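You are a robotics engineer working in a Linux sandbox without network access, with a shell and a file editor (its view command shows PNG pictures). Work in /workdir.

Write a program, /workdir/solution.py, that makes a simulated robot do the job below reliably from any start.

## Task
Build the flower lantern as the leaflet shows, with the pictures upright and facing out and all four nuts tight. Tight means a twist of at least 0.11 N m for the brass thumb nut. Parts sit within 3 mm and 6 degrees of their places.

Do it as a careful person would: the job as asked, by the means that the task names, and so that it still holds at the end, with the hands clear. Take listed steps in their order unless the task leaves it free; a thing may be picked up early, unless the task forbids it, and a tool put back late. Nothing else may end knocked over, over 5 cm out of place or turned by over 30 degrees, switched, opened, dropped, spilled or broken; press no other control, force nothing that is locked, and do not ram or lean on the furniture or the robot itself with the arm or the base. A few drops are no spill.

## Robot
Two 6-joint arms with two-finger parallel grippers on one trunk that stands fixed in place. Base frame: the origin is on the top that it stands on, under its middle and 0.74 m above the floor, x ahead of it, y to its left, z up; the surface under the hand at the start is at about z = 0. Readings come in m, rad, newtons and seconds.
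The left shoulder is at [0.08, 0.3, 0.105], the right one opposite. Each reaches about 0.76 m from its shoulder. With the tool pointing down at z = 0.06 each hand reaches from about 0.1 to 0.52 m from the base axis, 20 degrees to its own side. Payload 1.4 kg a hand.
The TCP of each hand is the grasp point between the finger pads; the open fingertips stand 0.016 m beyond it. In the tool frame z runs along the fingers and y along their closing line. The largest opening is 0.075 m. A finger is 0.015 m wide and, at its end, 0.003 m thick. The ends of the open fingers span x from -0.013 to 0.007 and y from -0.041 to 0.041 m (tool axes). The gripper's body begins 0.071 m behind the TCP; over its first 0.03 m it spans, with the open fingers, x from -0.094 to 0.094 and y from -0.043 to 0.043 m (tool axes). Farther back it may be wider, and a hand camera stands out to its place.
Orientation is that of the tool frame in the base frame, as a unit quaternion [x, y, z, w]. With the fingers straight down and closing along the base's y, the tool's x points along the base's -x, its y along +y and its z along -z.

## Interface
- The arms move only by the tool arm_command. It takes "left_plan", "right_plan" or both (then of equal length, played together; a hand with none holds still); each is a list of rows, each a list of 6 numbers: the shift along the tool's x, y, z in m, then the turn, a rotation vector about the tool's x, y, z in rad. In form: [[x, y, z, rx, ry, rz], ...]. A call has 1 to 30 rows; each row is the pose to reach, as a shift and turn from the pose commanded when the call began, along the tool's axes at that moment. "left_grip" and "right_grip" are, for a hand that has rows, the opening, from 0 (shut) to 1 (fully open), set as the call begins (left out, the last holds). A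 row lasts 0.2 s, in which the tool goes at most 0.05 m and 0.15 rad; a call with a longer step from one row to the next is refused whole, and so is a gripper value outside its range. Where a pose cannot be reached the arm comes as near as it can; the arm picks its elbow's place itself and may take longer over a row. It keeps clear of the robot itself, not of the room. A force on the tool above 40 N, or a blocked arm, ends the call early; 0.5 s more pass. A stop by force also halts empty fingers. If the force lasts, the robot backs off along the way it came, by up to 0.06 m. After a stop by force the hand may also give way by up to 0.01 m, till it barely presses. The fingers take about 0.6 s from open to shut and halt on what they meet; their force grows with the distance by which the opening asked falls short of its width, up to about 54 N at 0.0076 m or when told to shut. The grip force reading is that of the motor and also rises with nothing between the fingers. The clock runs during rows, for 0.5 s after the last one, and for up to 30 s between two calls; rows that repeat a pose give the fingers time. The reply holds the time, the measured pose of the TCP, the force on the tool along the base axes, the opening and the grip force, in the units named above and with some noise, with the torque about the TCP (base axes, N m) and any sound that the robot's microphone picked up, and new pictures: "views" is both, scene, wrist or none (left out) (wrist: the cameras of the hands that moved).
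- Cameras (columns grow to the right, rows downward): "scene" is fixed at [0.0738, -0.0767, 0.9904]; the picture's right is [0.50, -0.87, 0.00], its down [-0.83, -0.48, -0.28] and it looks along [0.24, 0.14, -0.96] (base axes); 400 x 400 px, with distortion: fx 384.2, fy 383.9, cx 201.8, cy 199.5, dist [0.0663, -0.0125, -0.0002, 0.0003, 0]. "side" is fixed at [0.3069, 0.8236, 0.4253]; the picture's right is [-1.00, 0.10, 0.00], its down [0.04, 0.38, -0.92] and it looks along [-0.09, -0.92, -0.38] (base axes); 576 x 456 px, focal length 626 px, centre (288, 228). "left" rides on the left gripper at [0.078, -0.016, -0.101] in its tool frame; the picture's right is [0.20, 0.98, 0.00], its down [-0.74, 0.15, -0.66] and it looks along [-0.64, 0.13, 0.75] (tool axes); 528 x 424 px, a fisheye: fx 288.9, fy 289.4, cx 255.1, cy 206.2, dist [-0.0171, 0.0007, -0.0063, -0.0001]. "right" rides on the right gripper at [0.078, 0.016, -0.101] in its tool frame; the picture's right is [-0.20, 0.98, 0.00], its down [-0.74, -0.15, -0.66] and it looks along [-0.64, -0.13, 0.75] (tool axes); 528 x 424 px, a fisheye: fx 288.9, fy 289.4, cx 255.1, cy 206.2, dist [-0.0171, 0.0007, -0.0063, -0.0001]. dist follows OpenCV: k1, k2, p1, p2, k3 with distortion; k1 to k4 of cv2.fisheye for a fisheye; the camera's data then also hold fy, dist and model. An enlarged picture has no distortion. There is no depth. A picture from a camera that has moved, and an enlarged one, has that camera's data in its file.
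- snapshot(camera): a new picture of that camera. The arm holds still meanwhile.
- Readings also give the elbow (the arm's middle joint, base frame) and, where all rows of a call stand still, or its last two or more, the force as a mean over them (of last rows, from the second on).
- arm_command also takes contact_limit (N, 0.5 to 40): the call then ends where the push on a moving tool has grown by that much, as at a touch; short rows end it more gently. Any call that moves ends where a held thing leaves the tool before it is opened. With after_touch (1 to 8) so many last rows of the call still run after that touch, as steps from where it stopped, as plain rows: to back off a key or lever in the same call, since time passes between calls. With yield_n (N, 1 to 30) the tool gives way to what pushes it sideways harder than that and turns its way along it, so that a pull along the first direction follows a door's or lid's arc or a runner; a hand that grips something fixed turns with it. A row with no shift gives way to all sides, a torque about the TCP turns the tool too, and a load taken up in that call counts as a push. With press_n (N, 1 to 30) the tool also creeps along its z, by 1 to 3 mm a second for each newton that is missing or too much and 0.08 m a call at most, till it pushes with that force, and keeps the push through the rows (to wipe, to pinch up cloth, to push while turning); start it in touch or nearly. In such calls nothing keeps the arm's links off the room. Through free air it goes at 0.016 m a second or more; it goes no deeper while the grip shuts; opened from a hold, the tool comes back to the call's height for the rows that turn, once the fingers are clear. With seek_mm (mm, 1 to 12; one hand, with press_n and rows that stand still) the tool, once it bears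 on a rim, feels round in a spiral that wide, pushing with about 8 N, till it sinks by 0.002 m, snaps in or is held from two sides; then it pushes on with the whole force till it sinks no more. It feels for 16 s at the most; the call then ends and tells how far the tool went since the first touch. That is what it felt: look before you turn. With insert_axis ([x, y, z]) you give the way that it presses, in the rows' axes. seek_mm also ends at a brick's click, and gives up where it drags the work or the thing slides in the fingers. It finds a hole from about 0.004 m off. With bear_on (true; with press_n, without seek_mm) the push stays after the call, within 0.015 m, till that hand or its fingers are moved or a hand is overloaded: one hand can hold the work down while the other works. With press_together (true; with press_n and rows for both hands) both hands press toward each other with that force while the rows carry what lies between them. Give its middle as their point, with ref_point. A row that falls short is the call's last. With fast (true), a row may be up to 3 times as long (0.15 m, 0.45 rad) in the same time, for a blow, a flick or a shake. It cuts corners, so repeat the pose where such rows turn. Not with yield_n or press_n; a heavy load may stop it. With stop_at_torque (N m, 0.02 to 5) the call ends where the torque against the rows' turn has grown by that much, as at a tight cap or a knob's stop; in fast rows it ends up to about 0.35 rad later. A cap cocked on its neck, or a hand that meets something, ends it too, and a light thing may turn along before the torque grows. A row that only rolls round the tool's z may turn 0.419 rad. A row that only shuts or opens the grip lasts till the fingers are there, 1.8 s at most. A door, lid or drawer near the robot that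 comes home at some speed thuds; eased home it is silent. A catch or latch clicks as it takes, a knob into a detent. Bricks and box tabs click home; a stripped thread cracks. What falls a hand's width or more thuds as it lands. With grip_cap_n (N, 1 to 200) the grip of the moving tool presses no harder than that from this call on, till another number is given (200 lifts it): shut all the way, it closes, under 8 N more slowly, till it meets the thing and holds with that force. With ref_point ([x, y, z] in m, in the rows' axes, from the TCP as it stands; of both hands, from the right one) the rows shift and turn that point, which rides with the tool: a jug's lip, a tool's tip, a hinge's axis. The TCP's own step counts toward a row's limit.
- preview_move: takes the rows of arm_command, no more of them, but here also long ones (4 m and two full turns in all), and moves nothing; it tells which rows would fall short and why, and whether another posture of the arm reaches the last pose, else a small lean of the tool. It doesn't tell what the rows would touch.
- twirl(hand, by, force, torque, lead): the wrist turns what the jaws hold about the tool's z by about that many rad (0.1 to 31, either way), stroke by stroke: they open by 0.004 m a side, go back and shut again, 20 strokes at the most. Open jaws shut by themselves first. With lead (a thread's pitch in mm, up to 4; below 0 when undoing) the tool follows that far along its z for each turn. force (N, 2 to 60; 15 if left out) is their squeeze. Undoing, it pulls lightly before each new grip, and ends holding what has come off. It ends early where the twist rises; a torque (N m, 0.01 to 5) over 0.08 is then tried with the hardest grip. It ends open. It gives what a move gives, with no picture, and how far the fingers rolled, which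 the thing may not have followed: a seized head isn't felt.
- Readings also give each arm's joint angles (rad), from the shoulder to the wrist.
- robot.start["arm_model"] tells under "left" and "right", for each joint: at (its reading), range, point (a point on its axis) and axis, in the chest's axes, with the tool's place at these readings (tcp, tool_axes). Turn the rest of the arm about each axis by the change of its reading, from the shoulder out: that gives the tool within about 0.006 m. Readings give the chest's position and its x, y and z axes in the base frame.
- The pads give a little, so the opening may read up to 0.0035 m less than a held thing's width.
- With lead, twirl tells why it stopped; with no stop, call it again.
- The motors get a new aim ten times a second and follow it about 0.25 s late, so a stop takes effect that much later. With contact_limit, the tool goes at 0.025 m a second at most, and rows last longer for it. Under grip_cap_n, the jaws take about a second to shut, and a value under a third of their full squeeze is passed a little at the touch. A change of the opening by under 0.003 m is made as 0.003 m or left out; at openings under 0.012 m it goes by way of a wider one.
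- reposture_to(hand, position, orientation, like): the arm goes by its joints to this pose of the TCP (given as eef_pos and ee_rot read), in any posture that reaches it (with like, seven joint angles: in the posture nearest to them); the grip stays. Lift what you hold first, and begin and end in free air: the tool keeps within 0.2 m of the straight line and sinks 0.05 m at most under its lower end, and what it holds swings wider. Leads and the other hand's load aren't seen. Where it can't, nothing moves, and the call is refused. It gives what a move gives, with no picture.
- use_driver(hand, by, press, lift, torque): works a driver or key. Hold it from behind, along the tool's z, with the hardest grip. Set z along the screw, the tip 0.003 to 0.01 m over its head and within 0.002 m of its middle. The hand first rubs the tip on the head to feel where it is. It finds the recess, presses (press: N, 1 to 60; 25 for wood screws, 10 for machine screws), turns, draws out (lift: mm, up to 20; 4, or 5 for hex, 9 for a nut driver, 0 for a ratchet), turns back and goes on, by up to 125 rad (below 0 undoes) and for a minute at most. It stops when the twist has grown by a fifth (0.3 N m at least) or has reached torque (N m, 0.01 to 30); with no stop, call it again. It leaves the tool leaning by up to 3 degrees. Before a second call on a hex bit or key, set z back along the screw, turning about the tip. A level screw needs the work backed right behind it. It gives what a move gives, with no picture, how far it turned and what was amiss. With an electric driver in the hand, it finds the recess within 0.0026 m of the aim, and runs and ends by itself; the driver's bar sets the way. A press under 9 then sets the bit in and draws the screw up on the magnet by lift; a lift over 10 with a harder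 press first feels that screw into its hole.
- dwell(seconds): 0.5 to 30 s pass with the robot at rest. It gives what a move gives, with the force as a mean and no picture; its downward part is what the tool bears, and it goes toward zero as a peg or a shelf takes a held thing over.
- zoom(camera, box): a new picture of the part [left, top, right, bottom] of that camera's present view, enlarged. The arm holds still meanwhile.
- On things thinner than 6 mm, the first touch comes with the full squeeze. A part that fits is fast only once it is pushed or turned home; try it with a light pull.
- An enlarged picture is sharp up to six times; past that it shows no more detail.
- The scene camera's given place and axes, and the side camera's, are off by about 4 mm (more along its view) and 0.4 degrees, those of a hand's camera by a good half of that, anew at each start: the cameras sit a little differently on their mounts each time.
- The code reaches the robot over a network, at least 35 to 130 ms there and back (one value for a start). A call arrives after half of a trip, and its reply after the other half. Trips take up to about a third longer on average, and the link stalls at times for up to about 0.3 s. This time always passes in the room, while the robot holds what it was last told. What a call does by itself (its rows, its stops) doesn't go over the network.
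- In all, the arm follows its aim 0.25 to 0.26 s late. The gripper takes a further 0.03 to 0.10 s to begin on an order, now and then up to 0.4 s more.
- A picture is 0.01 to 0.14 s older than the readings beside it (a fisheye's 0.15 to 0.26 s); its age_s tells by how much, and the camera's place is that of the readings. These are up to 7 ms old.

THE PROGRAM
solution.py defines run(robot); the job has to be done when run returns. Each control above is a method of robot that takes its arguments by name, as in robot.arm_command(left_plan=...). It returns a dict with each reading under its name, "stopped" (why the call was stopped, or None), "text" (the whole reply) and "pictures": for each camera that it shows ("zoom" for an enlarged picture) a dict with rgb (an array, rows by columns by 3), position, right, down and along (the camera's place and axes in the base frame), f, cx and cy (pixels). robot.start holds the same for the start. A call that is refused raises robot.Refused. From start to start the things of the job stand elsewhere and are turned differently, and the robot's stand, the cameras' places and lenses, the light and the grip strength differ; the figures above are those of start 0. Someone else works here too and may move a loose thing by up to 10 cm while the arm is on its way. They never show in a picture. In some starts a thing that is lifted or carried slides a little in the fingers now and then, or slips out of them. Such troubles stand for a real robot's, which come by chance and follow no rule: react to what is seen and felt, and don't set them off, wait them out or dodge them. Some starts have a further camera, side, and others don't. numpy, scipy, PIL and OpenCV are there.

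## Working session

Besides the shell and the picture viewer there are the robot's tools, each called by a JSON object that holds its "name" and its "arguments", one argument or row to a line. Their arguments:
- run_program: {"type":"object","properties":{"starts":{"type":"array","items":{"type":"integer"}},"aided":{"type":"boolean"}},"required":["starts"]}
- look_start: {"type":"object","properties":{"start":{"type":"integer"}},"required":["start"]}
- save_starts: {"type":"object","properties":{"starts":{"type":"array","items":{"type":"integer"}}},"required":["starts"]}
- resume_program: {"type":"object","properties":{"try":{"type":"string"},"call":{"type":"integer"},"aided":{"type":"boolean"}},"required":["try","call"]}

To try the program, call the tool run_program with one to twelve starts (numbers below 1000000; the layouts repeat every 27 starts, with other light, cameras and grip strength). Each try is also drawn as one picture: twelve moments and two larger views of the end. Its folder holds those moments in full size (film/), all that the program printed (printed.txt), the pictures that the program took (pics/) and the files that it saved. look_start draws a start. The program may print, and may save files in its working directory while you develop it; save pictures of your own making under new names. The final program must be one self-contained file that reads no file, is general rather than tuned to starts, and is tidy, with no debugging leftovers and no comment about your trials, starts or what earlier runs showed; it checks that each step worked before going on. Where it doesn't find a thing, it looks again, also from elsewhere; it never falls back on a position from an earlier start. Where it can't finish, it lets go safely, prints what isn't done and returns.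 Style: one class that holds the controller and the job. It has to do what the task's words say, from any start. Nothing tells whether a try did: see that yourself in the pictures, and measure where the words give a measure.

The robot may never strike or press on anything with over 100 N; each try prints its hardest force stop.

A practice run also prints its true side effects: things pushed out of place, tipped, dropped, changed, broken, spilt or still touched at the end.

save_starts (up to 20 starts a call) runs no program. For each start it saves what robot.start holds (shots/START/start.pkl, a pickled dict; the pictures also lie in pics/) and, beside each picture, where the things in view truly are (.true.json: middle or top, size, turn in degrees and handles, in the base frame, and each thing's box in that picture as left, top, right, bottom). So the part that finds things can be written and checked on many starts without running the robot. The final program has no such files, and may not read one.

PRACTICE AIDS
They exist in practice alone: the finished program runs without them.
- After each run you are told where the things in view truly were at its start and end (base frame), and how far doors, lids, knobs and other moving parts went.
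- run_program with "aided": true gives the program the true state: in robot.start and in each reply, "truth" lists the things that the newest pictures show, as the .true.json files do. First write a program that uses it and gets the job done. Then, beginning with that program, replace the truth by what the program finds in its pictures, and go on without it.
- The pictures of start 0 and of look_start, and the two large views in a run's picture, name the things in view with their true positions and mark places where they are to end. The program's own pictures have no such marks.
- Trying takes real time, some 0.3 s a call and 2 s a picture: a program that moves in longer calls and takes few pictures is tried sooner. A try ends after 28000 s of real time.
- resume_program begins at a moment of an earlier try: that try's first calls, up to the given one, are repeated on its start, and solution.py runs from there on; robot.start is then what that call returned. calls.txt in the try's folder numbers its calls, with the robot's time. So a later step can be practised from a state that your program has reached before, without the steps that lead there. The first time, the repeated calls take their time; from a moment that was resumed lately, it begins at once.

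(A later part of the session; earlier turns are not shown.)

```bash
cd /workdir/runs; grep -E "==|TROUBLE|SEATED|FOUND|SURVEYED|STOPPED|not settled|STEERED|TWIST|END" 030_start149/log.txt | cut -c1-170 | tail -62
```

```text
[28 34s 90r] FOUND roof[ 288 -531    9]t0 T[ 4.9  0.6 -0.7] tilt 0.0/0
[28 34s 91r] FOUND nut[ 333 -218    9]t0 T[ 4.6 -1.7 -0. ] tilt 0.0/0
[28 34s 91r] FOUND nut[ 274 -359    9]t0 T[ 5.1 -0.5 -0. ] tilt 0.0/0
[28 34s 92r] FOUND nut[ 325 -411    9]t0 T[ 5.  -0.4 -0. ] tilt 0.0/0
[50 84s 147r] FOUND nut[ 194 -494    0]t0 T[ 5.3 -2.2 -0. ] tilt 0.0/0
[74 132s 219r] SURVEYED lost: ['panel']
[74 132s 219r] == INSTALL candle right at [ 380.46 -510.71    8.95] lean 20 cost 0.8
[98 157s 264r]    SEATED candle [ 0.5   0.77  0.34]mm [-0.65 -0.4   0.27]deg
[108 173s 291r] FOUND panel[288 -25   9]t0 T[ 4.4 -1.5  0.6] tilt 3.1/3
[108 173s 291r] SURVEYED lost: []
[108 173s 291r] == INSTALL post right at [ 286.23 -125.23    8.99] lean 20 cost 0.9
[143 207s 389r]    SEATED post [ 0.44  0.02  0.11]mm [ 0.05 -0.15 -0.01]deg
[143 207s 389r] == INSTALL post right at [ 350.18 -126.24    9.01] lean 20 cost 0.9
[175 237s 472r]    SEATED post [ 0.35 -0.01  0.38]mm [-0.01 -0.21 -0.05]deg
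[175 237s 472r] == INSTALL post right at [ 414.25 -127.39    8.97] lean 25 cost 1.1
[213 272s 560r]    SEATED post [ 0.34 -0.15 -0.06]mm [-0.1  -0.46 -0.08]deg
[213 272s 560r] == INSTALL post right at [ 478.08 -128.41    8.95] lean 25 cost 1.1
[244 302s 639r]    SEATED post [ 0.36  0.05  0.01]mm [ 0.08 -0.4  -0.  ]deg
[244 302s 639r] == INSTALL panel right at [287.81 -25.43   9.14] lean 20 cost 1.0
[279 340s 729r]    SEATED panel [ 0.    0.01  0.  ]mm [-0.06  0.03  0.3 ]deg
[279 340s 729r] == STEER panel right at [ 444.57 -200.82   30.96] lean 5 cost 8.9 turn -120 [-9.41 -6.04]
[293 358s 775r]    STEERED [-0.3   0.08  0.03]mm [ 0.    0.    4.65]deg
[293 358s 775r] == INSTALL panel right at [351.93 -26.19   9.13] lean 25 cost 1.3
[325 398s 864r]    SEATED panel [-0.06 -0.    0.03]mm [-0.25 -0.24  1.09]deg
[325 398s 864r] == INSTALL panel right at [415.76 -27.19   9.11] lean 25 cost 2.0
[360 436s 947r]    SEATED panel [-0.    0.16 -0.08]mm [-0.66  0.1  -0.04]deg
[360 436s 947r] == STEER panel right at [ 482.05 -266.33   31.  ] lean 15 cost 1.6 turn -140 [ 0.  0.]
[376 456s 1004r]    STEERED [-1.78  3.83 -0.1 ]mm [-0.05  0.01  4.3 ]deg
[376 456s 1004r] == INSTALL panel right at [479.72 -28.2    8.9 ] lean 20 cost 1.1
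[404 490s 1083r]    SEATED panel [ 0.04 -0.09  0.19]mm [ 0.34  0.23 -0.54]deg
[404 490s 1083r] == INSTALL frame right at [ 437.77 -414.05   17.18] lean 10 cost 1.2
[430 515s 1127r]    SEATED frame [-0.59 -0.85  0.04]mm [ 0.04  0.11 -0.13]deg
[430 515s 1129r] == STEER frame right at [ 438.96 -248.1   127.  ] lean 5 cost 0.2 turn 0 [-17.12  36.15]
[447 531s 1167r]    STEERED [ 11.08 -24.85   0.23]mm [ 0.01  0.01 -0.42]deg
[447 531s 1167r] == INSTALL nut right at [ 194.26 -494.24   -0.02] lean 10 cost 2.5
[470 556s 1214r]    SEATED nut [-0.58  0.34  5.44]mm [-0.28  0.48 -0.14]deg
[514 644s 1471r]    TWIST 0.162 [  0.     0.52   3.61   6.06   5.68   7.85  10.5   11.01  16.21  15.97  15.48]
[527 658s 1508r]    TWIST 0.237 [  0.     0.77  17.52  18.49  22.19  23.73]
[528 659s 1510r] == STEER frame right at [ 431.64 -235.49  127.11] lean 5 cost 0.1 turn 0 [-8.22 18.23]
[541 672s 1549r]    STEERED [  7.43 -15.89   0.08]mm [ 0.02  0.   -0.  ]deg
[541 672s 1550r] == INSTALL nut right at [ 274.08 -358.55    8.97] lean 10 cost 2.7
[575 703s 1610r]    SEATED nut [-0.12  0.18  5.13]mm [-0.38 -0.05  0.04]deg
[606 779s 1770r] STOPPED arm_command stopped in row 12 (right hand): the held thing left the tool; the commanded pose is now the measured one
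[622 802s 1818r]    TWIST 0.273 [  0.     0.36  15.07  20.34  20.98  22.22  27.34]
[623 803s 1820r] == INSTALL nut right at [ 324.97 -411.37    9.  ] lean 15 cost 2.7
[652 831s 1866r]    SEATED nut [ 0.37  0.44  5.33]mm [ 0.05  0.28 -0.04]deg
[672 869s 1954r] TROUBLE the lantern is not where it was advance:1825 fasten:1806 screw:1591 view_lantern:1287
[704 915s 2014r] FOUND base[ 446 -218   10]t0 T[ 5.  -2.   0.2] tilt 0.0/0
[704 915s 2014r] SURVEYED lost: []
[716 937s 2067r] TROUBLE the lantern is not where it was advance:1825 fasten:1806 screw:1591 view_lantern:1287
[719 944s 2087r] TROUBLE the right hand was stopped on its way survey:1787 explore:1044 scan:1012 travel:672
[722 947s 2090r] TROUBLE the right hand was stopped on its way survey:1787 explore:1044 scan:1012 travel:672
[725 951s 2095r] TROUBLE the right hand was stopped on its way survey:1787 explore:1044 scan:1012 travel:672
[728 954s 2099r] TROUBLE the right hand was stopped on its way survey:1787 explore:1044 scan:1012 travel:672
[731 958s 2102r] TROUBLE the right hand was stopped on its way survey:1787 explore:1044 scan:1012 travel:672
[734 961s 2106r] TROUBLE the right hand was stopped on its way survey:1787 explore:1044 scan:1012 travel:672
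[737 965s 2109r] TROUBLE the right hand was stopped on its way survey:1787 explore:1044 scan:1012 travel:672
[740 968s 2113r] TROUBLE the right hand was stopped on its way survey:1787 explore:1044 scan:1012 travel:672
[743 972s 2117r] TROUBLE the right hand was stopped on its way survey:1787 explore:1044 scan:1012 travel:672
[746 979s 2123r] TROUBLE the right hand was stopped on its way survey:1787 explore:1044 scan:1012 travel:672
[749 983s 2128r] STOPPED arm_command stopped in row 2 (right hand): the force on the tool passed its limit at 40 N (the readings are from after the stop); the commanded p
[749 983s 2128r] END ['nut', 'roof']
```

View /workdir/runs/030_start145/film.png

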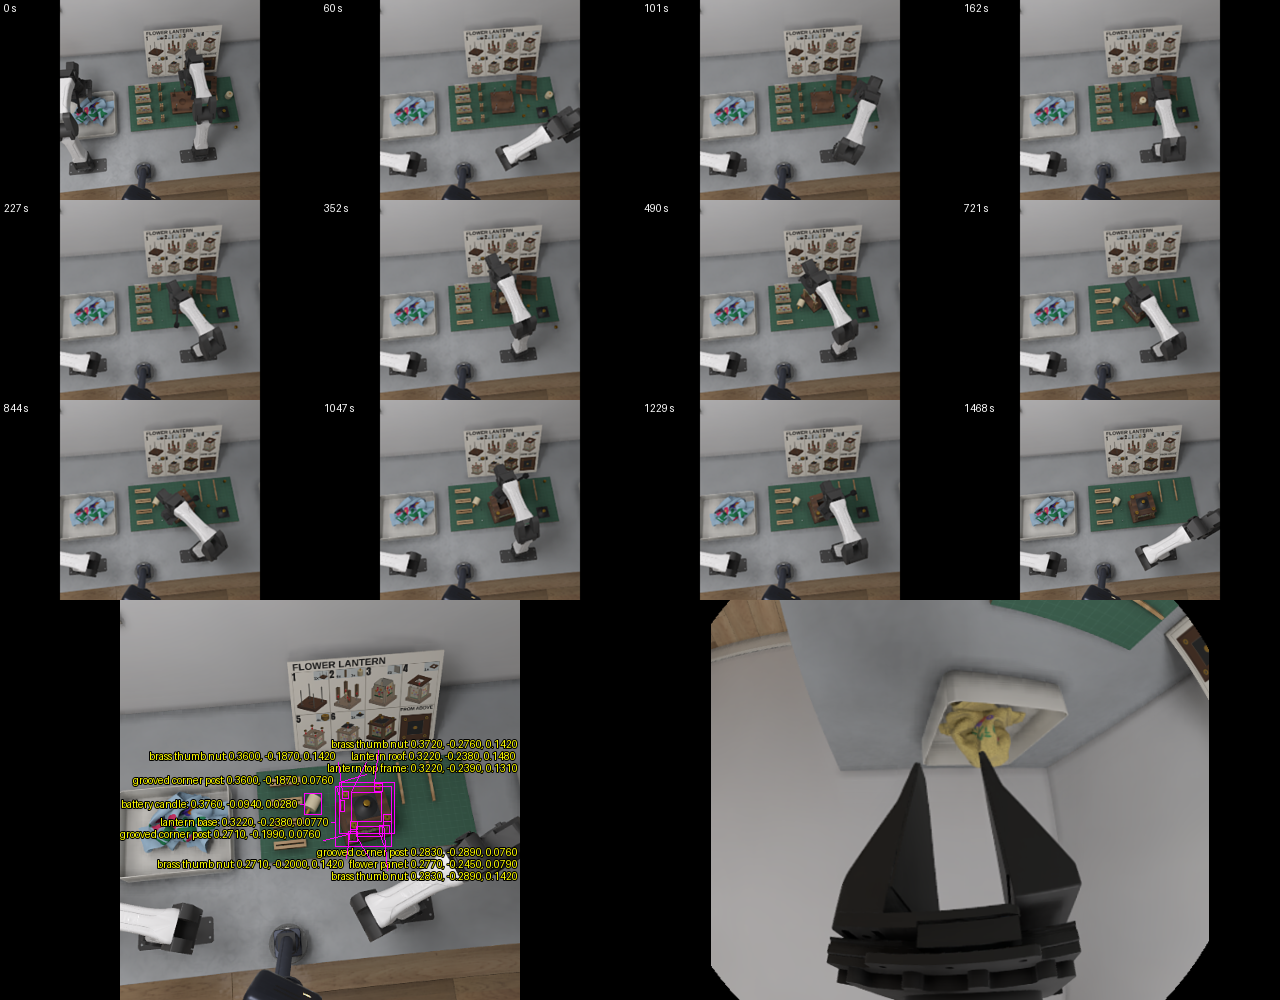

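```bash
cd /workdir/dev; wc -l p*.py; cat p0_head.py
```

```text
   425 p0_head.py
   247 p1_arm.py
   247 p2_see.py
   134 p3_look.py
   203 p4_plan.py
   358 p5_job.py
   177 p6_find.py
   116 p7_top.py
    29 pic.py
  1936 total
"""Builds the flower lantern: candle, posts, panels, top frame, nuts, roof.

The arms' readings are degrees off, so each hand camera is located on the grid of the cutting mat, and an
error model of each arm is learnt from that as the job goes on. Parts are located by fitting their edges in
enlarged pictures. All poses are 4 x 4 matrices in the base frame; a part's origin is the middle of its foot.
"""
import collections
import functools
import itertools
import time
from types import SimpleNamespace as Record

import cv2
import numpy as np
from scipy import ndimage
from scipy.sparse.csgraph import dijkstra
from scipy.spatial import ConvexHull, KDTree
from scipy.spatial.transform import Rotation

MM, DEG = 1e-3, np.pi / 180
X, Y, Z = np.eye(3)
HANDS = {"left": 1.0, "right": -1.0}

# The arm: shoulder, link lengths, joint ranges, and the gripper's offset from its roll axis.
FOOT, SHOULDER = np.array([0.06, 0.3, 0.105]), 0.02
UPPER, FORE, BEND = 0.264, np.hypot(0.245, 0.06), np.arctan2(0.06, 0.245)
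WRIST, TOOL = 0.074, np.array([0.044, 0.0, 0.1662])
Q_MIN = np.array([-2.583, -1.5359, 0.48, -1.5359, 0.0349, -2.0595])
Q_MAX = np.array([3.019, 2.0595, 3.0543, 1.5359, 3.1067, 2.0595])
LEVERS = np.array([0.45, 0.45, 0.35, 0.25, 0.2, 0.13])
FULL_OPENING, FINGER_END, ROOM = 0.075, 0.016, 0.012
STICTION, BACKLASH = np.array([4.0, 3.5, 4.0, 5.0, 4.0, 4.0]) * 1e-3, 0.05 * DEG
STIFFNESS = np.array([80.0, 80.0, 75.0, 12.0, 7.0, 5.0])

# The left hand's camera and motors in its tool frame, and how far they stay from the axes of the arm's first links.
HAND_BALLS = (((0.087, -0.018, -0.112, 1), 0.072), ((-0.025, 0, -0.12, 1), 0.137))

# An arm's error model, with the expected size of each term: the pose of its foot, each joint's offset, gain,
# backlash and passing play, the sag of the three pitch joints, and the pose of its camera on the mount.
FOOT_ERROR, OFFSET, GAIN, LASH, PLAY, SAG, MOUNT = [slice(a, b) for a, b in itertools.pairwise((0, 6, 12, 18, 24, 30, 33, 39))]
ERROR_SIZES = np.repeat([9 * MM, 0.8 * DEG, 1.8 * DEG, 0.007, 0.08 * DEG, 0.06 * DEG, 0.02, 2.5 * MM, 0.3 * DEG],
                        [3, 3, 6, 6, 6, 6, 3, 3, 3])
PARKED = np.array([-1.2, -0.5, 1.6, 1.4, np.pi / 2, 0.0])
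Q_USUAL = np.array([0.0, 0.1, 1.5, 1.2, 1.57, 0.0])

# The mat, and the lines of its grid that are printed half a millimetre off the pitch.
MAT_HALF, MAT_TOP, PITCH = np.array([0.14, 0.31]), 0.009, 0.02
LEAFLET_GAP, LEAFLET_LEAN, CLUTTER = 0.015, 30 * DEG, 0.08
ODD_LINES = ([-1, 6], [-14, -13, -1, 1, 3, 8, 13, 14])

# The kit.
BASE, PLATE, POCKET, POCKET_FLOOR, RECESS, RECESS_FLOOR = 0.13, 0.0219, 0.0192, 0.016, 0.0201, 0.0165
SPAN, ROD, THREAD, ROD_TOP = 0.09, 0.00235, 0.118, 0.135
POST, POST_H, GROOVE, CORE, BORE = 0.018, 0.102, 0.0044, 0.01, 0.003
PANEL, PANEL_T, PANEL_H, STAND_H = 0.079, 0.003, 0.095, 0.014
SLOT_PLAY, RACKS = 3 * DEG, {f"panel leaning by {lean} degrees in its stand": lean * DEG for lean in (-3, 3, -4.5, 4.5, -6, 6)}
FRAME, FRAME_T, WINDOW, HOLE = 0.1201, 0.0079, 0.056, 0.00315
NUT, NUT_H, NUT_FLAT, NUT_CH, NUT_BORE, COLLAR, COLLAR_H = 0.0091, 0.014, 0.00795, 0.013, 0.0028, 0.0055, 0.004
NUT_MIDDLE, NUT_START, THREAD_PITCH = 0.0084, 0.005, 0.0008
CANDLE, CANDLE_H = 0.0191, 0.0412
ROOF, LIP, LIP_H, EAVES, DOME, KNOB, KNOB_FOOT, ROOF_H = 0.066, 0.054, 0.007, 0.0098, 0.031, 0.009, 0.0287, 0.0407


def turn(vector):
    return cv2.Rodrigues(np.array(vector, float))[0]


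def pose(position=(0, 0, 0), rotation=None):
    matrix = np.eye(4)
    matrix[:3, 3] = position
    if rotation is not None:
        matrix[:3, :3] = turn(rotation) if np.ndim(rotation) == 1 else rotation
    return matrix


def spin(axis, angles):
    """Turns about the x, y or z axis (0, 1, 2), one for each angle."""
    i, j = (axis + 1) % 3, (axis + 2) % 3
    matrix = np.tile(np.eye(4), (*np.shape(angles), 1, 1))
    matrix[..., i, i] = matrix[..., j, j] = np.cos(angles)
    matrix[..., j, i], matrix[..., i, j] = np.sin(angles), -np.sin(angles)
    return matrix


def leaning(position, heading, lean):
    """The tool with its fingers down, leaning toward a heading; its camera is then behind it."""
    return pose(position) @ spin(2, heading) @ spin(1, np.pi - lean)


def inverse(a):
    return np.linalg.inv(a)


def place(a, points):
    return np.asarray(points, float) @ a[:3, :3].T + a[:3, 3]


def nudge(a, step):
    """Shifts a pose and turns it about its own origin, both along the base axes."""
    return pose(a[:3, 3] + step[:3], turn(step[3:]) @ a[:3, :3])


def gap(a, b):
    """The step that nudges pose a onto pose b."""
    return np.r_[b[:3, 3] - a[:3, 3], Rotation.from_matrix(b[:3, :3] @ a[:3, :3].T).as_rotvec()]


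def line(a, b, shift=0.01, angle=0.1):
    """The poses on the straight way from a to b, a left out, at most a shift and an angle apart."""
    step = gap(a, b)
    count = int(max(np.linalg.norm(step[:3]) / shift, np.linalg.norm(step[3:]) / angle)) + 1
    return np.array([nudge(a, step * (i + 1) / count) for i in range(count)])


def unit(v):
    return v / (np.linalg.norm(v, axis=-1, keepdims=True) + 1e-12)


def wrap(angle, period=2 * np.pi):
    return (angle + period / 2) % period - period / 2


def yaw_of(a):
    return np.arctan2(a[1, 0] - a[0, 1], a[0, 0] + a[1, 1])


def tilt_of(a):
    return np.arccos(np.clip(a[2, 2], -1, 1))


def level(a):
    return pose(a[:3, 3], Z * yaw_of(a))


def spread(shift, angle, axes=None):
    """The covariance of a pose from standard deviations along and about the given axes."""
    axes = np.kron(np.eye(2), np.eye(3) if axes is None else axes[:3, :3])
    return axes @ np.diag(np.r_[np.ones(3) * shift, np.ones(3) * angle] ** 2) @ axes.T


def flat(shift, angle):
    """The covariance of the pose of something that stands level at a known height."""
    return spread([shift, shift, 0.15 * MM], [0.06 * DEG, 0.06 * DEG, angle])


def carried(cov, arm):
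    """The covariance of a pose that rides, at the end of a lever arm, on a pose with the given covariance."""
    lever = np.eye(6)
    lever[:3, 3:] = np.cross(arm, np.eye(3))
    return lever @ cov @ lever.T


def square(side, at=(0, 0), other=None):
    return np.array([[1, 1], [-1, 1], [-1, -1], [1, -1]]) * [side / 2, (other or side) / 2] + at


def circle(radius, at=(0, 0), count=24):
    angles = np.arange(count) * 2 * np.pi / count
    return np.c_[np.cos(angles), np.sin(angles)] * radius + at


def prism(polygon, z0, z1):
    return np.array([[*corner, z] for corner in polygon for z in (z0, z1)])


def solid(corners):
    """The planes of the convex hull of some corners."""
    return np.unique(ConvexHull(corners).equations.round(6), axis=0)


def dots(corners, spacing=0.005):
    """Points all over the convex hull of some corners."""
    points = []
    for a, b, c in corners[ConvexHull(corners).simplices]:
        a, b, c = min((a, b, c), (b, c, a), (c, a, b), key=lambda t: np.linalg.norm(t[1] - t[2]))
        u, v = [np.linspace(0, 1, int(np.linalg.norm(d) / spacing * 2) + 2) for d in (b - a, c - b)]
        points.append((a + u[:, None, None] * (b - a + v[:, None] * (c - b))).reshape(-1, 3))
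    points = np.concatenate(points)
    points = points[np.argsort(-np.linalg.norm(points - corners.mean(0), axis=1))]
    return points[np.unique(np.round(points / spacing), axis=0, return_index=True)[1]]


def body(bodies, **more):
    """A rigid body made of convex solids, each given by its corners."""
    return Record(corners=np.concatenate(bodies), solids=[solid(corners) for corners in bodies],
                  dots=np.concatenate([dots(corners) for corners in bodies]), **more)


def edge(a, b, face_a, face_b, rounding=0.0, spacing=0.004):
    """Samples of an edge between two faces: point, tangent, both normals and the rounding radius."""
    a, b = np.array(a, float), np.array(b, float)
    count = int(np.linalg.norm(b - a) / spacing + 0.37) + 1
    return [np.r_[a + (b - a) * (i + 0.5) / count, unit(b - a), face_a, face_b, rounding] for i in range(count)]


def rim(polygon, z, face=Z, wall=True, rounding=0.0, spacing=0.004):
    """The edges between a level face and a wall; where one of them is left out, they show with the other."""
    rows = []
    for a, b in zip(polygon, np.roll(polygon, -1, axis=0)):
        side = unit(np.cross([*(b - a), 0], Z))
        rows += edge([*a, z], [*b, z], side if face is None else face, side if wall else face, rounding, spacing)
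    return rows


def block(polygon, z0, z1, rounding=0.0, spacing=0.004):
    """All edges of an upright prism."""
    rows = rim(polygon, z1, Z, True, rounding, spacing) + rim(polygon, z0, -Z, True, rounding, spacing)
    for a, b, c in zip(np.roll(polygon, 1, axis=0), polygon, np.roll(polygon, -1, axis=0)):
        sides = unit(np.cross([[*(b - a), 0], [*(c - b), 0]], Z))
        rows += edge([*b, z0], [*b, z1], *sides, rounding, spacing)
    return rows


def barrel(radius, z0, z1, at=(0, 0), spacing=0.004):
    """The two outlines of an upright cylinder: its axis, rounded by its radius."""
    return [row for side in (1, -1) for row in edge([*at, z0], [*at, z1], 0 * Z, side * Z, radius, spacing)]


def kit_shapes():
    """For each kind of part: its edge samples and the convex solids that it fills."""
    rods = square(SPAN)
    base = block(square(BASE), 0, PLATE, 0.4 * MM, 0.008) + rim(circle(RECESS), PLATE, wall=False, spacing=1)
    for at in rods:
        base += rim(square(POCKET, at), PLATE, wall=False, spacing=0.006)
        base += barrel(ROD, THREAD + MM, ROD_TOP - 2 * MM, at, 0.002) + barrel(ROD, PLATE + 0.01, THREAD, at, 0.012)
        base += rim(circle(ROD - MM, at, 8), ROD_TOP, wall=False)

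    post = rim(circle(BORE, count=12), POST_H, wall=False)
    far, near, core = POST / 2, GROOVE / 2, CORE / 2
    for quarter in range(4):
        r = turn(Z * quarter * np.pi / 2)
        u, v = r[:, 0], r[:, 1]
        post += edge(far * (u + v), far * (u + v) + POST_H * Z, u, v, 0.5 * MM, 0.006)
        for side in (v, -v):
            lip, corner = far * u + near * side, far * (u + side)
            post += edge(lip, lip + POST_H * Z, u, u, 0.0, 0.01)
            post += edge(lip, corner, u, -Z, 0.5 * MM, 0.002)
            post += edge(lip + POST_H * Z, corner + POST_H * Z, u, Z, 0.5 * MM, 0.002)
            post += edge(lip + POST_H * Z, core * u + near * side + POST_H * Z, Z, Z, 0.0, 0.003)
        post += edge(core * u - near * v + POST_H * Z, core * u + near * v + POST_H * Z, Z, Z, 0.0, 0.003)

    frame = block(square(FRAME), 0, FRAME_T, 0.4 * MM, 0.006) + rim(square(WINDOW), FRAME_T, wall=False, spacing=0.006)
    for at in rods:
        frame += rim(circle(HOLE, at, 12), FRAME_T, wall=False)
    arm, width = (FRAME + WINDOW) / 4, (FRAME - WINDOW) / 2
    bars = [square(width, (s * arm, 0), FRAME) for s in (1, -1)] + [square(FRAME, (0, s * arm), width) for s in (1, -1)]

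    nut = rim(circle(NUT_FLAT), NUT_H, wall=False) + rim(circle(NUT_BORE, count=16), NUT_H, wall=False)
    nut += rim(circle(NUT - 0.1 * MM), NUT_CH, None) + rim(circle(NUT), COLLAR_H, -Z)
    nut += barrel(NUT + 0.1 * MM, COLLAR_H, NUT_CH, spacing=0.0015)
    nut += rim(circle(NUT_BORE, count=16), 0, -Z, wall=False) + rim(circle(COLLAR), 0, -Z) + rim(circle(COLLAR), 3 * MM, None)
    nut += barrel(COLLAR, 0, 3 * MM, spacing=0.001)

    candle = rim(circle(CANDLE, count=32), CANDLE_H, rounding=1.5 * MM) + rim(circle(CANDLE, count=32), 0, -Z, rounding=MM)
    candle += barrel(CANDLE, 0.003, CANDLE_H - 0.003, spacing=0.003)

    roof = rim(square(ROOF), EAVES, rounding=0.4 * MM) + rim(square(ROOF), LIP_H, -Z, rounding=0.4 * MM)
    roof += rim(circle(KNOB), ROOF_H, rounding=1.8 * MM) + barrel(KNOB, KNOB_FOOT + MM, ROOF_H - 2 * MM, spacing=0.0015)
    roof += rim(circle(KNOB), KNOB_FOOT, -Z, rounding=0.3 * MM) + rim(circle(DOME, count=32), EAVES, wall=False, spacing=1)

    sheet = square(PANEL, other=PANEL_T)
    panel = block(sheet, 0, PANEL_H, 0.2 * MM)
    for end, (z, face) in itertools.product((1, -1), ((0, -Z), (PANEL_H, Z))):
        panel += edge([end * PANEL / 2, -MM, z], [end * PANEL / 2, MM, z], end * X, face, 0.2 * MM, 0.14 * MM)
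    parts = dict(
        base=(base, [prism(square(BASE), 0, PLATE)] + [prism(circle(ROD, at, 6), PLATE, ROD_TOP) for at in rods]),
        post=(post, [prism(square(POST), 0, POST_H)]),
        panel=(panel, [prism(sheet, 0, PANEL_H)]),
        frame=(frame, [prism(bar, 0, FRAME_T) for bar in bars]),
        nut=(nut, [prism(circle(NUT, count=12), COLLAR_H, NUT_H), prism(circle(COLLAR, count=8), 0, COLLAR_H)]),
        candle=(candle, [prism(circle(CANDLE, count=10), 0, CANDLE_H), prism(square(0.008), CANDLE_H, 0.061)]),
        roof=(roof, [np.r_[prism(square(ROOF), LIP_H, EAVES), prism(square(LIP), 0, MM), prism(square(0.02), 0.02, 0.023)],
                     prism(circle(KNOB, count=8), 0.023, ROOF_H)]))
    stand = square(0.09, other=0.022)
    parts["stand"] = (block(stand, 0, STAND_H), [prism(stand, 0, STAND_H)])
    for name, lean in RACKS.items():
        rows, play = np.array([row for row in panel if row[2] > STAND_H + MM]), np.sign(lean) * SLOT_PLAY
        tilt = spin(0, play) @ pose(Z * STAND_H, X * (lean - play)) @ pose(-Z * STAND_H)
        rows[:, :12] = np.c_[place(tilt, rows[:, :3]), rows[:, 3:12] @ np.kron(np.eye(3), tilt[:3, :3].T)]
        parts[name] = (parts["stand"][0] + list(rows), parts["stand"][1] + [place(tilt, prism(sheet, 0, PANEL_H))])
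    parts["peg"] = (barrel(0.002, 0, 0.01), [prism(circle(0.003, count=4), 0, 0.012)])
    rails = [square(0.008, (s * SPAN / 2, 0), 0.14) for s in (1, -1)]
    parts["rails"] = (rim(rails[0], 0.009) + rim(rails[1], 0.009), [prism(rail, 0, 0.0085) for rail in rails])
    return {kind: body(bodies, edges=np.array(rows)) for kind, (rows, bodies) in parts.items()}


@functools.lru_cache(maxsize=None)
def gripper_shape(side, opening_mm):
    """The hand in its tool frame: the fingers' ends, their roots, rail, motors, camera and strut."""
    def slab(x0, x1, y0, y1, z):
        return [[x, y, z] for x in (x0, x1) for y in (y0, y1)]

    half, eye = opening_mm / 2, -18 * side
    ends = [slab(-5.5, 7, s * half, s * (half + 2.5), 16) + slab(-33, 7, s * half, s * (half + 6.5), -12) for s in (1, -1)]
    roots = [end[4:] + slab(-96, 8, s * (half + 1), s * (half + 24), -50) + slab(-96, 8, s * half, s * (half + 25), -69)
             for s, end in zip((1, -1), ends)]
    rest = [slab(-97, 8, -38, 38, -58) + slab(-97, 8, -43, 43, -72) + slab(-97, 8, -43, 43, -86),
            np.r_[prism(circle(31, (-44, 0), 8), -140, -86), slab(-93, -70, -25, 25, -108)],
            prism(circle(88, (-44, 0), 8), -230, -136),
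            slab(70, 104, eye - 15, eye + 15, -112) + slab(86, 90, eye - 15, eye + 15, -129) + slab(84, 94, eye - 15, eye + 15, -95),
            slab(-14, -13, -6, 6, -117) + slab(-14, -13, -6, 6, -127) + slab(75, 76, eye - 5, eye + 5, -108) + slab(75, 76, eye - 5, eye + 5, -118)]
    bodies = [np.array(corners) * MM for corners in ends + roots + rest]
    return Record(corners=np.concatenate(bodies), solids=[solid(corners) for corners in bodies])


SHAPES = kit_shapes()
MAT_SPOTS = np.array([[x, y, 0] for x in np.arange(-0.13, 0.135, 0.02) for y in np.arange(-0.29, 0.295, 0.02)])
TABLE_SPOTS = np.array([[x, y, 0] for x in np.arange(-0.35, 0.155, 0.02) for y in np.arange(-0.47, 0.475, 0.02)])
MAT_EDGES = np.array(rim(square(2 * MAT_HALF[0], other=2 * MAT_HALF[1]), 0, None, spacing=0.008))
SIDE_SPOTS = np.array([[x, side * y, z] for x in np.arange(-0.35, 0.155, 0.02) for y in np.arange(0.375, 0.66, 0.02)
                       for side in (1, -1) for z in (0.02, 0.05, CLUTTER)])
POLE = dots(np.r_[prism(circle(0.05, (-0.005, 0), 8), 0, 0.05), prism(circle(0.03, (-0.08, 0), 8), 0.35, 0.4)], 0.015)


def resting(kind, tilt):
    """A part's pose when it is tilted about its y axis and rests on the level z = 0, its bulk over the origin."""
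    corners = SHAPES[kind].corners
    at = spin(1, tilt) @ pose(-Z * (NUT_MIDDLE if kind == "nut" else corners[:, 2].mean()))
    return pose(-Z * place(at, corners)[:, 2].min()) @ at


def grasp(spot, heading, lean, lowest):
    """The tool's pose that pinches over a spot, with the lowest corner of its fingertips at a given height."""
    tool = leaning([*spot, 0], heading, lean) @ pose([0.001, 0, -0.011])
    return pose(Z * (lowest - place(tool, [[0.007, 0, FINGER_END], [-0.0055, 0, FINGER_END]])[:, 2].min())) @ tool


def centred(in_hand, planned):
    """A thing's pose in the tool frame once the fingers have centred it and squared it up."""
    pivot = pose(Z * 0.005)
    return pivot @ nudge(np.eye(4), gap(np.eye(4), inverse(pivot) @ in_hand @ planned @ pivot) * [1, 0, 1, 0, 1, 0]) @ inverse(planned @ pivot)


def handling(width, force, symmetry, rise, gates, play, spots, headings, leans, best_lean, tips, rest=0.0, room=ROOM, aside=0.0):
    """How a kind of part is held and put in place.

    symmetry: how many turns leave it looking the same; rise: how far the fingers must rise to be clear of it;
    gates: the heights over its seat at which it enters something; play: how far off it may be there;
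    rest: how high over its seat it comes to rest by itself; room: how much wider the fingers open to take it;
    aside: how far beside its way in it waits, clear of what it would hit if it had slid in the fingers.
    """
    options = list(itertools.product(spots, headings, leans, tips))
    return Record(width=width, force=force, turns=spin(2, np.arange(symmetry) * 2 * np.pi / symmetry),
                  rise=rise, gates=gates, play=play, drop=gates[0] + 0.012, rest=rest, gape=width + room, aside=aside,
                  grasps=np.array([grasp(spot, heading * DEG, lean * DEG, tip) for spot, heading, lean, tip in options]),
                  costs=np.array([abs(lean - best_lean) / 20 + 0.3 * (spots.index(spot) > 0) + 0.3 * tips.index(tip)
                                  for spot, _, lean, tip in options]))


COUNTS = dict(base=1, candle=1, post=4, panel=4, frame=1, nut=4, roof=1)
MIDDLE, BAR = [(0, 0)], (FRAME + WINDOW) / 4
HANDLING = dict(
    candle=handling(2 * CANDLE, 20, 24, 0.05, [PLATE - RECESS_FLOOR], MM, MIDDLE, [0], range(0, 50, 5), 15, [0.022, 0.03]),
    post=handling(POST, 30, 4, 0.052, [ROD_TOP - POCKET_FLOOR, PLATE - POCKET_FLOOR], MM, MIDDLE, [0], range(5, 60, 5), 15, [0.06, 0.072]),
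    panel=handling(PANEL_T, 40, 1, 0.04, [POCKET_FLOOR + POST_H - PLATE], 0.6 * MM,
                   MIDDLE + [(0.012, 0), (-0.012, 0)], [0, 180], range(-45, 60, 5), 15, [0.072, 0.06], room=0.027, aside=0.0125),
    frame=handling((FRAME - WINDOW) / 2, 50, 4, 0.03, [ROD_TOP - POCKET_FLOOR - POST_H], MM,
                   [(0, BAR)], [0, 180], range(0, 45, 5), 5, [-0.004]),
    nut=handling(2 * NUT, 25, 24, 0.03, [ROD_TOP - POCKET_FLOOR - POST_H - FRAME_T], 0.6 * MM,
                  MIDDLE, [0], range(-20, 50, 5), 10, [0.003], NUT_START),
    roof=handling(2 * KNOB, 40, 4, 0.03, [LIP_H], MM, MIDDLE, range(0, 90, 15), range(0, 45, 5), 10, [0.027]))



def sign(layers, period, rest=np.eye(4), least=0.15):
    """What gives a thing away in one of its resting poses: its materials at some heights, and the turn that repeats it."""
    return Record(layers=layers, period=period, rest=rest, least=least)


# Colours as logarithms of their ratios to the mat's green: red over green, green over blue, and weighted brightness.
TINTS = dict(mat=(0, 0, 0), table=(0.38, -0.19, 0.07), slate=(0.39, -0.2, -0.07), cream=(0.43, 0.0, 0.07),
             beech=(0.58, 0.19, -0.01), walnut=(0.71, 0.07, -0.02), brass=(0.55, 0.6, -0.03),
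             red=(1.15, -0.3, 0), blue=(0.45, -0.6, 0))
SIGNS = dict(
    base=[sign({0.02: "walnut"}, 90, least=0.03)],
    post=[sign(dict.fromkeys((0.025, 0.055, 0.085), "beech"), 1), sign({0.01: "beech"}, 180, resting("post", np.pi / 2), 0.25)],
    panel=[sign(dict.fromkeys((0.03, 0.06, 0.09), "cream"), 180)],
    frame=[sign({0.013: "walnut"}, 90, pose(Z * 0.009))],
    candle=[sign({0.012: "cream", 0.032: "cream"}, 1)],
    roof=[sign({0.008: "slate", 0.036: "brass"}, 90)],
    nut=[sign({0.008: "brass"}, 1)])
RAILS = sign({0.005: "beech"}, 180, least=0.002)

# A thing counts as seen where this share of its edges is met; an arm is known after so many views of the grid.
SEEN, ANCHORS = 0.45, 7

# The lantern is moved for a part that would cost more to fit, and for nuts that are far from both arms' feet.
AWKWARD, EASY_REACH = dict(panel=2.9, nut=4.3), 0.32

# So many steps may be spent on getting one more part in place.
ATTEMPTS = 12

# A nut is tight from 0.11 N m. The twist felt at the wrist also holds the friction of wrist and thread.
TWIST_SEATED, TWIST_AIM, TWIST_ENOUGH = 0.075, 0.235, 0.185
STROKE_STEPS = np.array([0.075, 0.075, 0.1, 0.14, 0.14, 0.39])


class Trouble(Exception):
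    """A step that did not work out, and the thing, if any, that has to be searched for."""

    def __init__(self, what, lost=None):
        super().__init__(what)
        self.lost = lost


class LanternBuilder:
    """The controller of both arms, and the job."""

    def __init__(self, robot):
        self.robot, self.rng = robot, np.random.default_rng(0)
        self.things = [Record(kind=kind, shape=SHAPES[kind], pose=np.eye(4), state="lost", seat=None, twist=0.0)
                       for kind, count in COUNTS.items() for _ in range(count)]
        self.mat, self.base = None, self.things[0]
        self.views, self.unseen, self.ceiling = [], None, np.zeros((0, 3))
        self.stopped, self.working, self.steered = None, None, False
        self.arms = {}
        for name, side in HANDS.items():
            lens = self.make_view(name, robot.start["pictures"][name])
            self.arms[name] = Record(name=name, side=side, lens=lens, q=None, lash=np.zeros(6), bias=np.zeros(6),
                                     error=np.zeros(len(ERROR_SIZES)), cov=np.diag(ERROR_SIZES ** 2),
                                     shunned=[], anchors=0, looks=0, green=None, held=None, in_hand=None, in_eye=None, width=FULL_OPENING)
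        self.take_readings(robot.start)
        for arm in self.arms.values():
            arm.command, arm.mount = arm.read, inverse(arm.read) @ arm.lens.read
```

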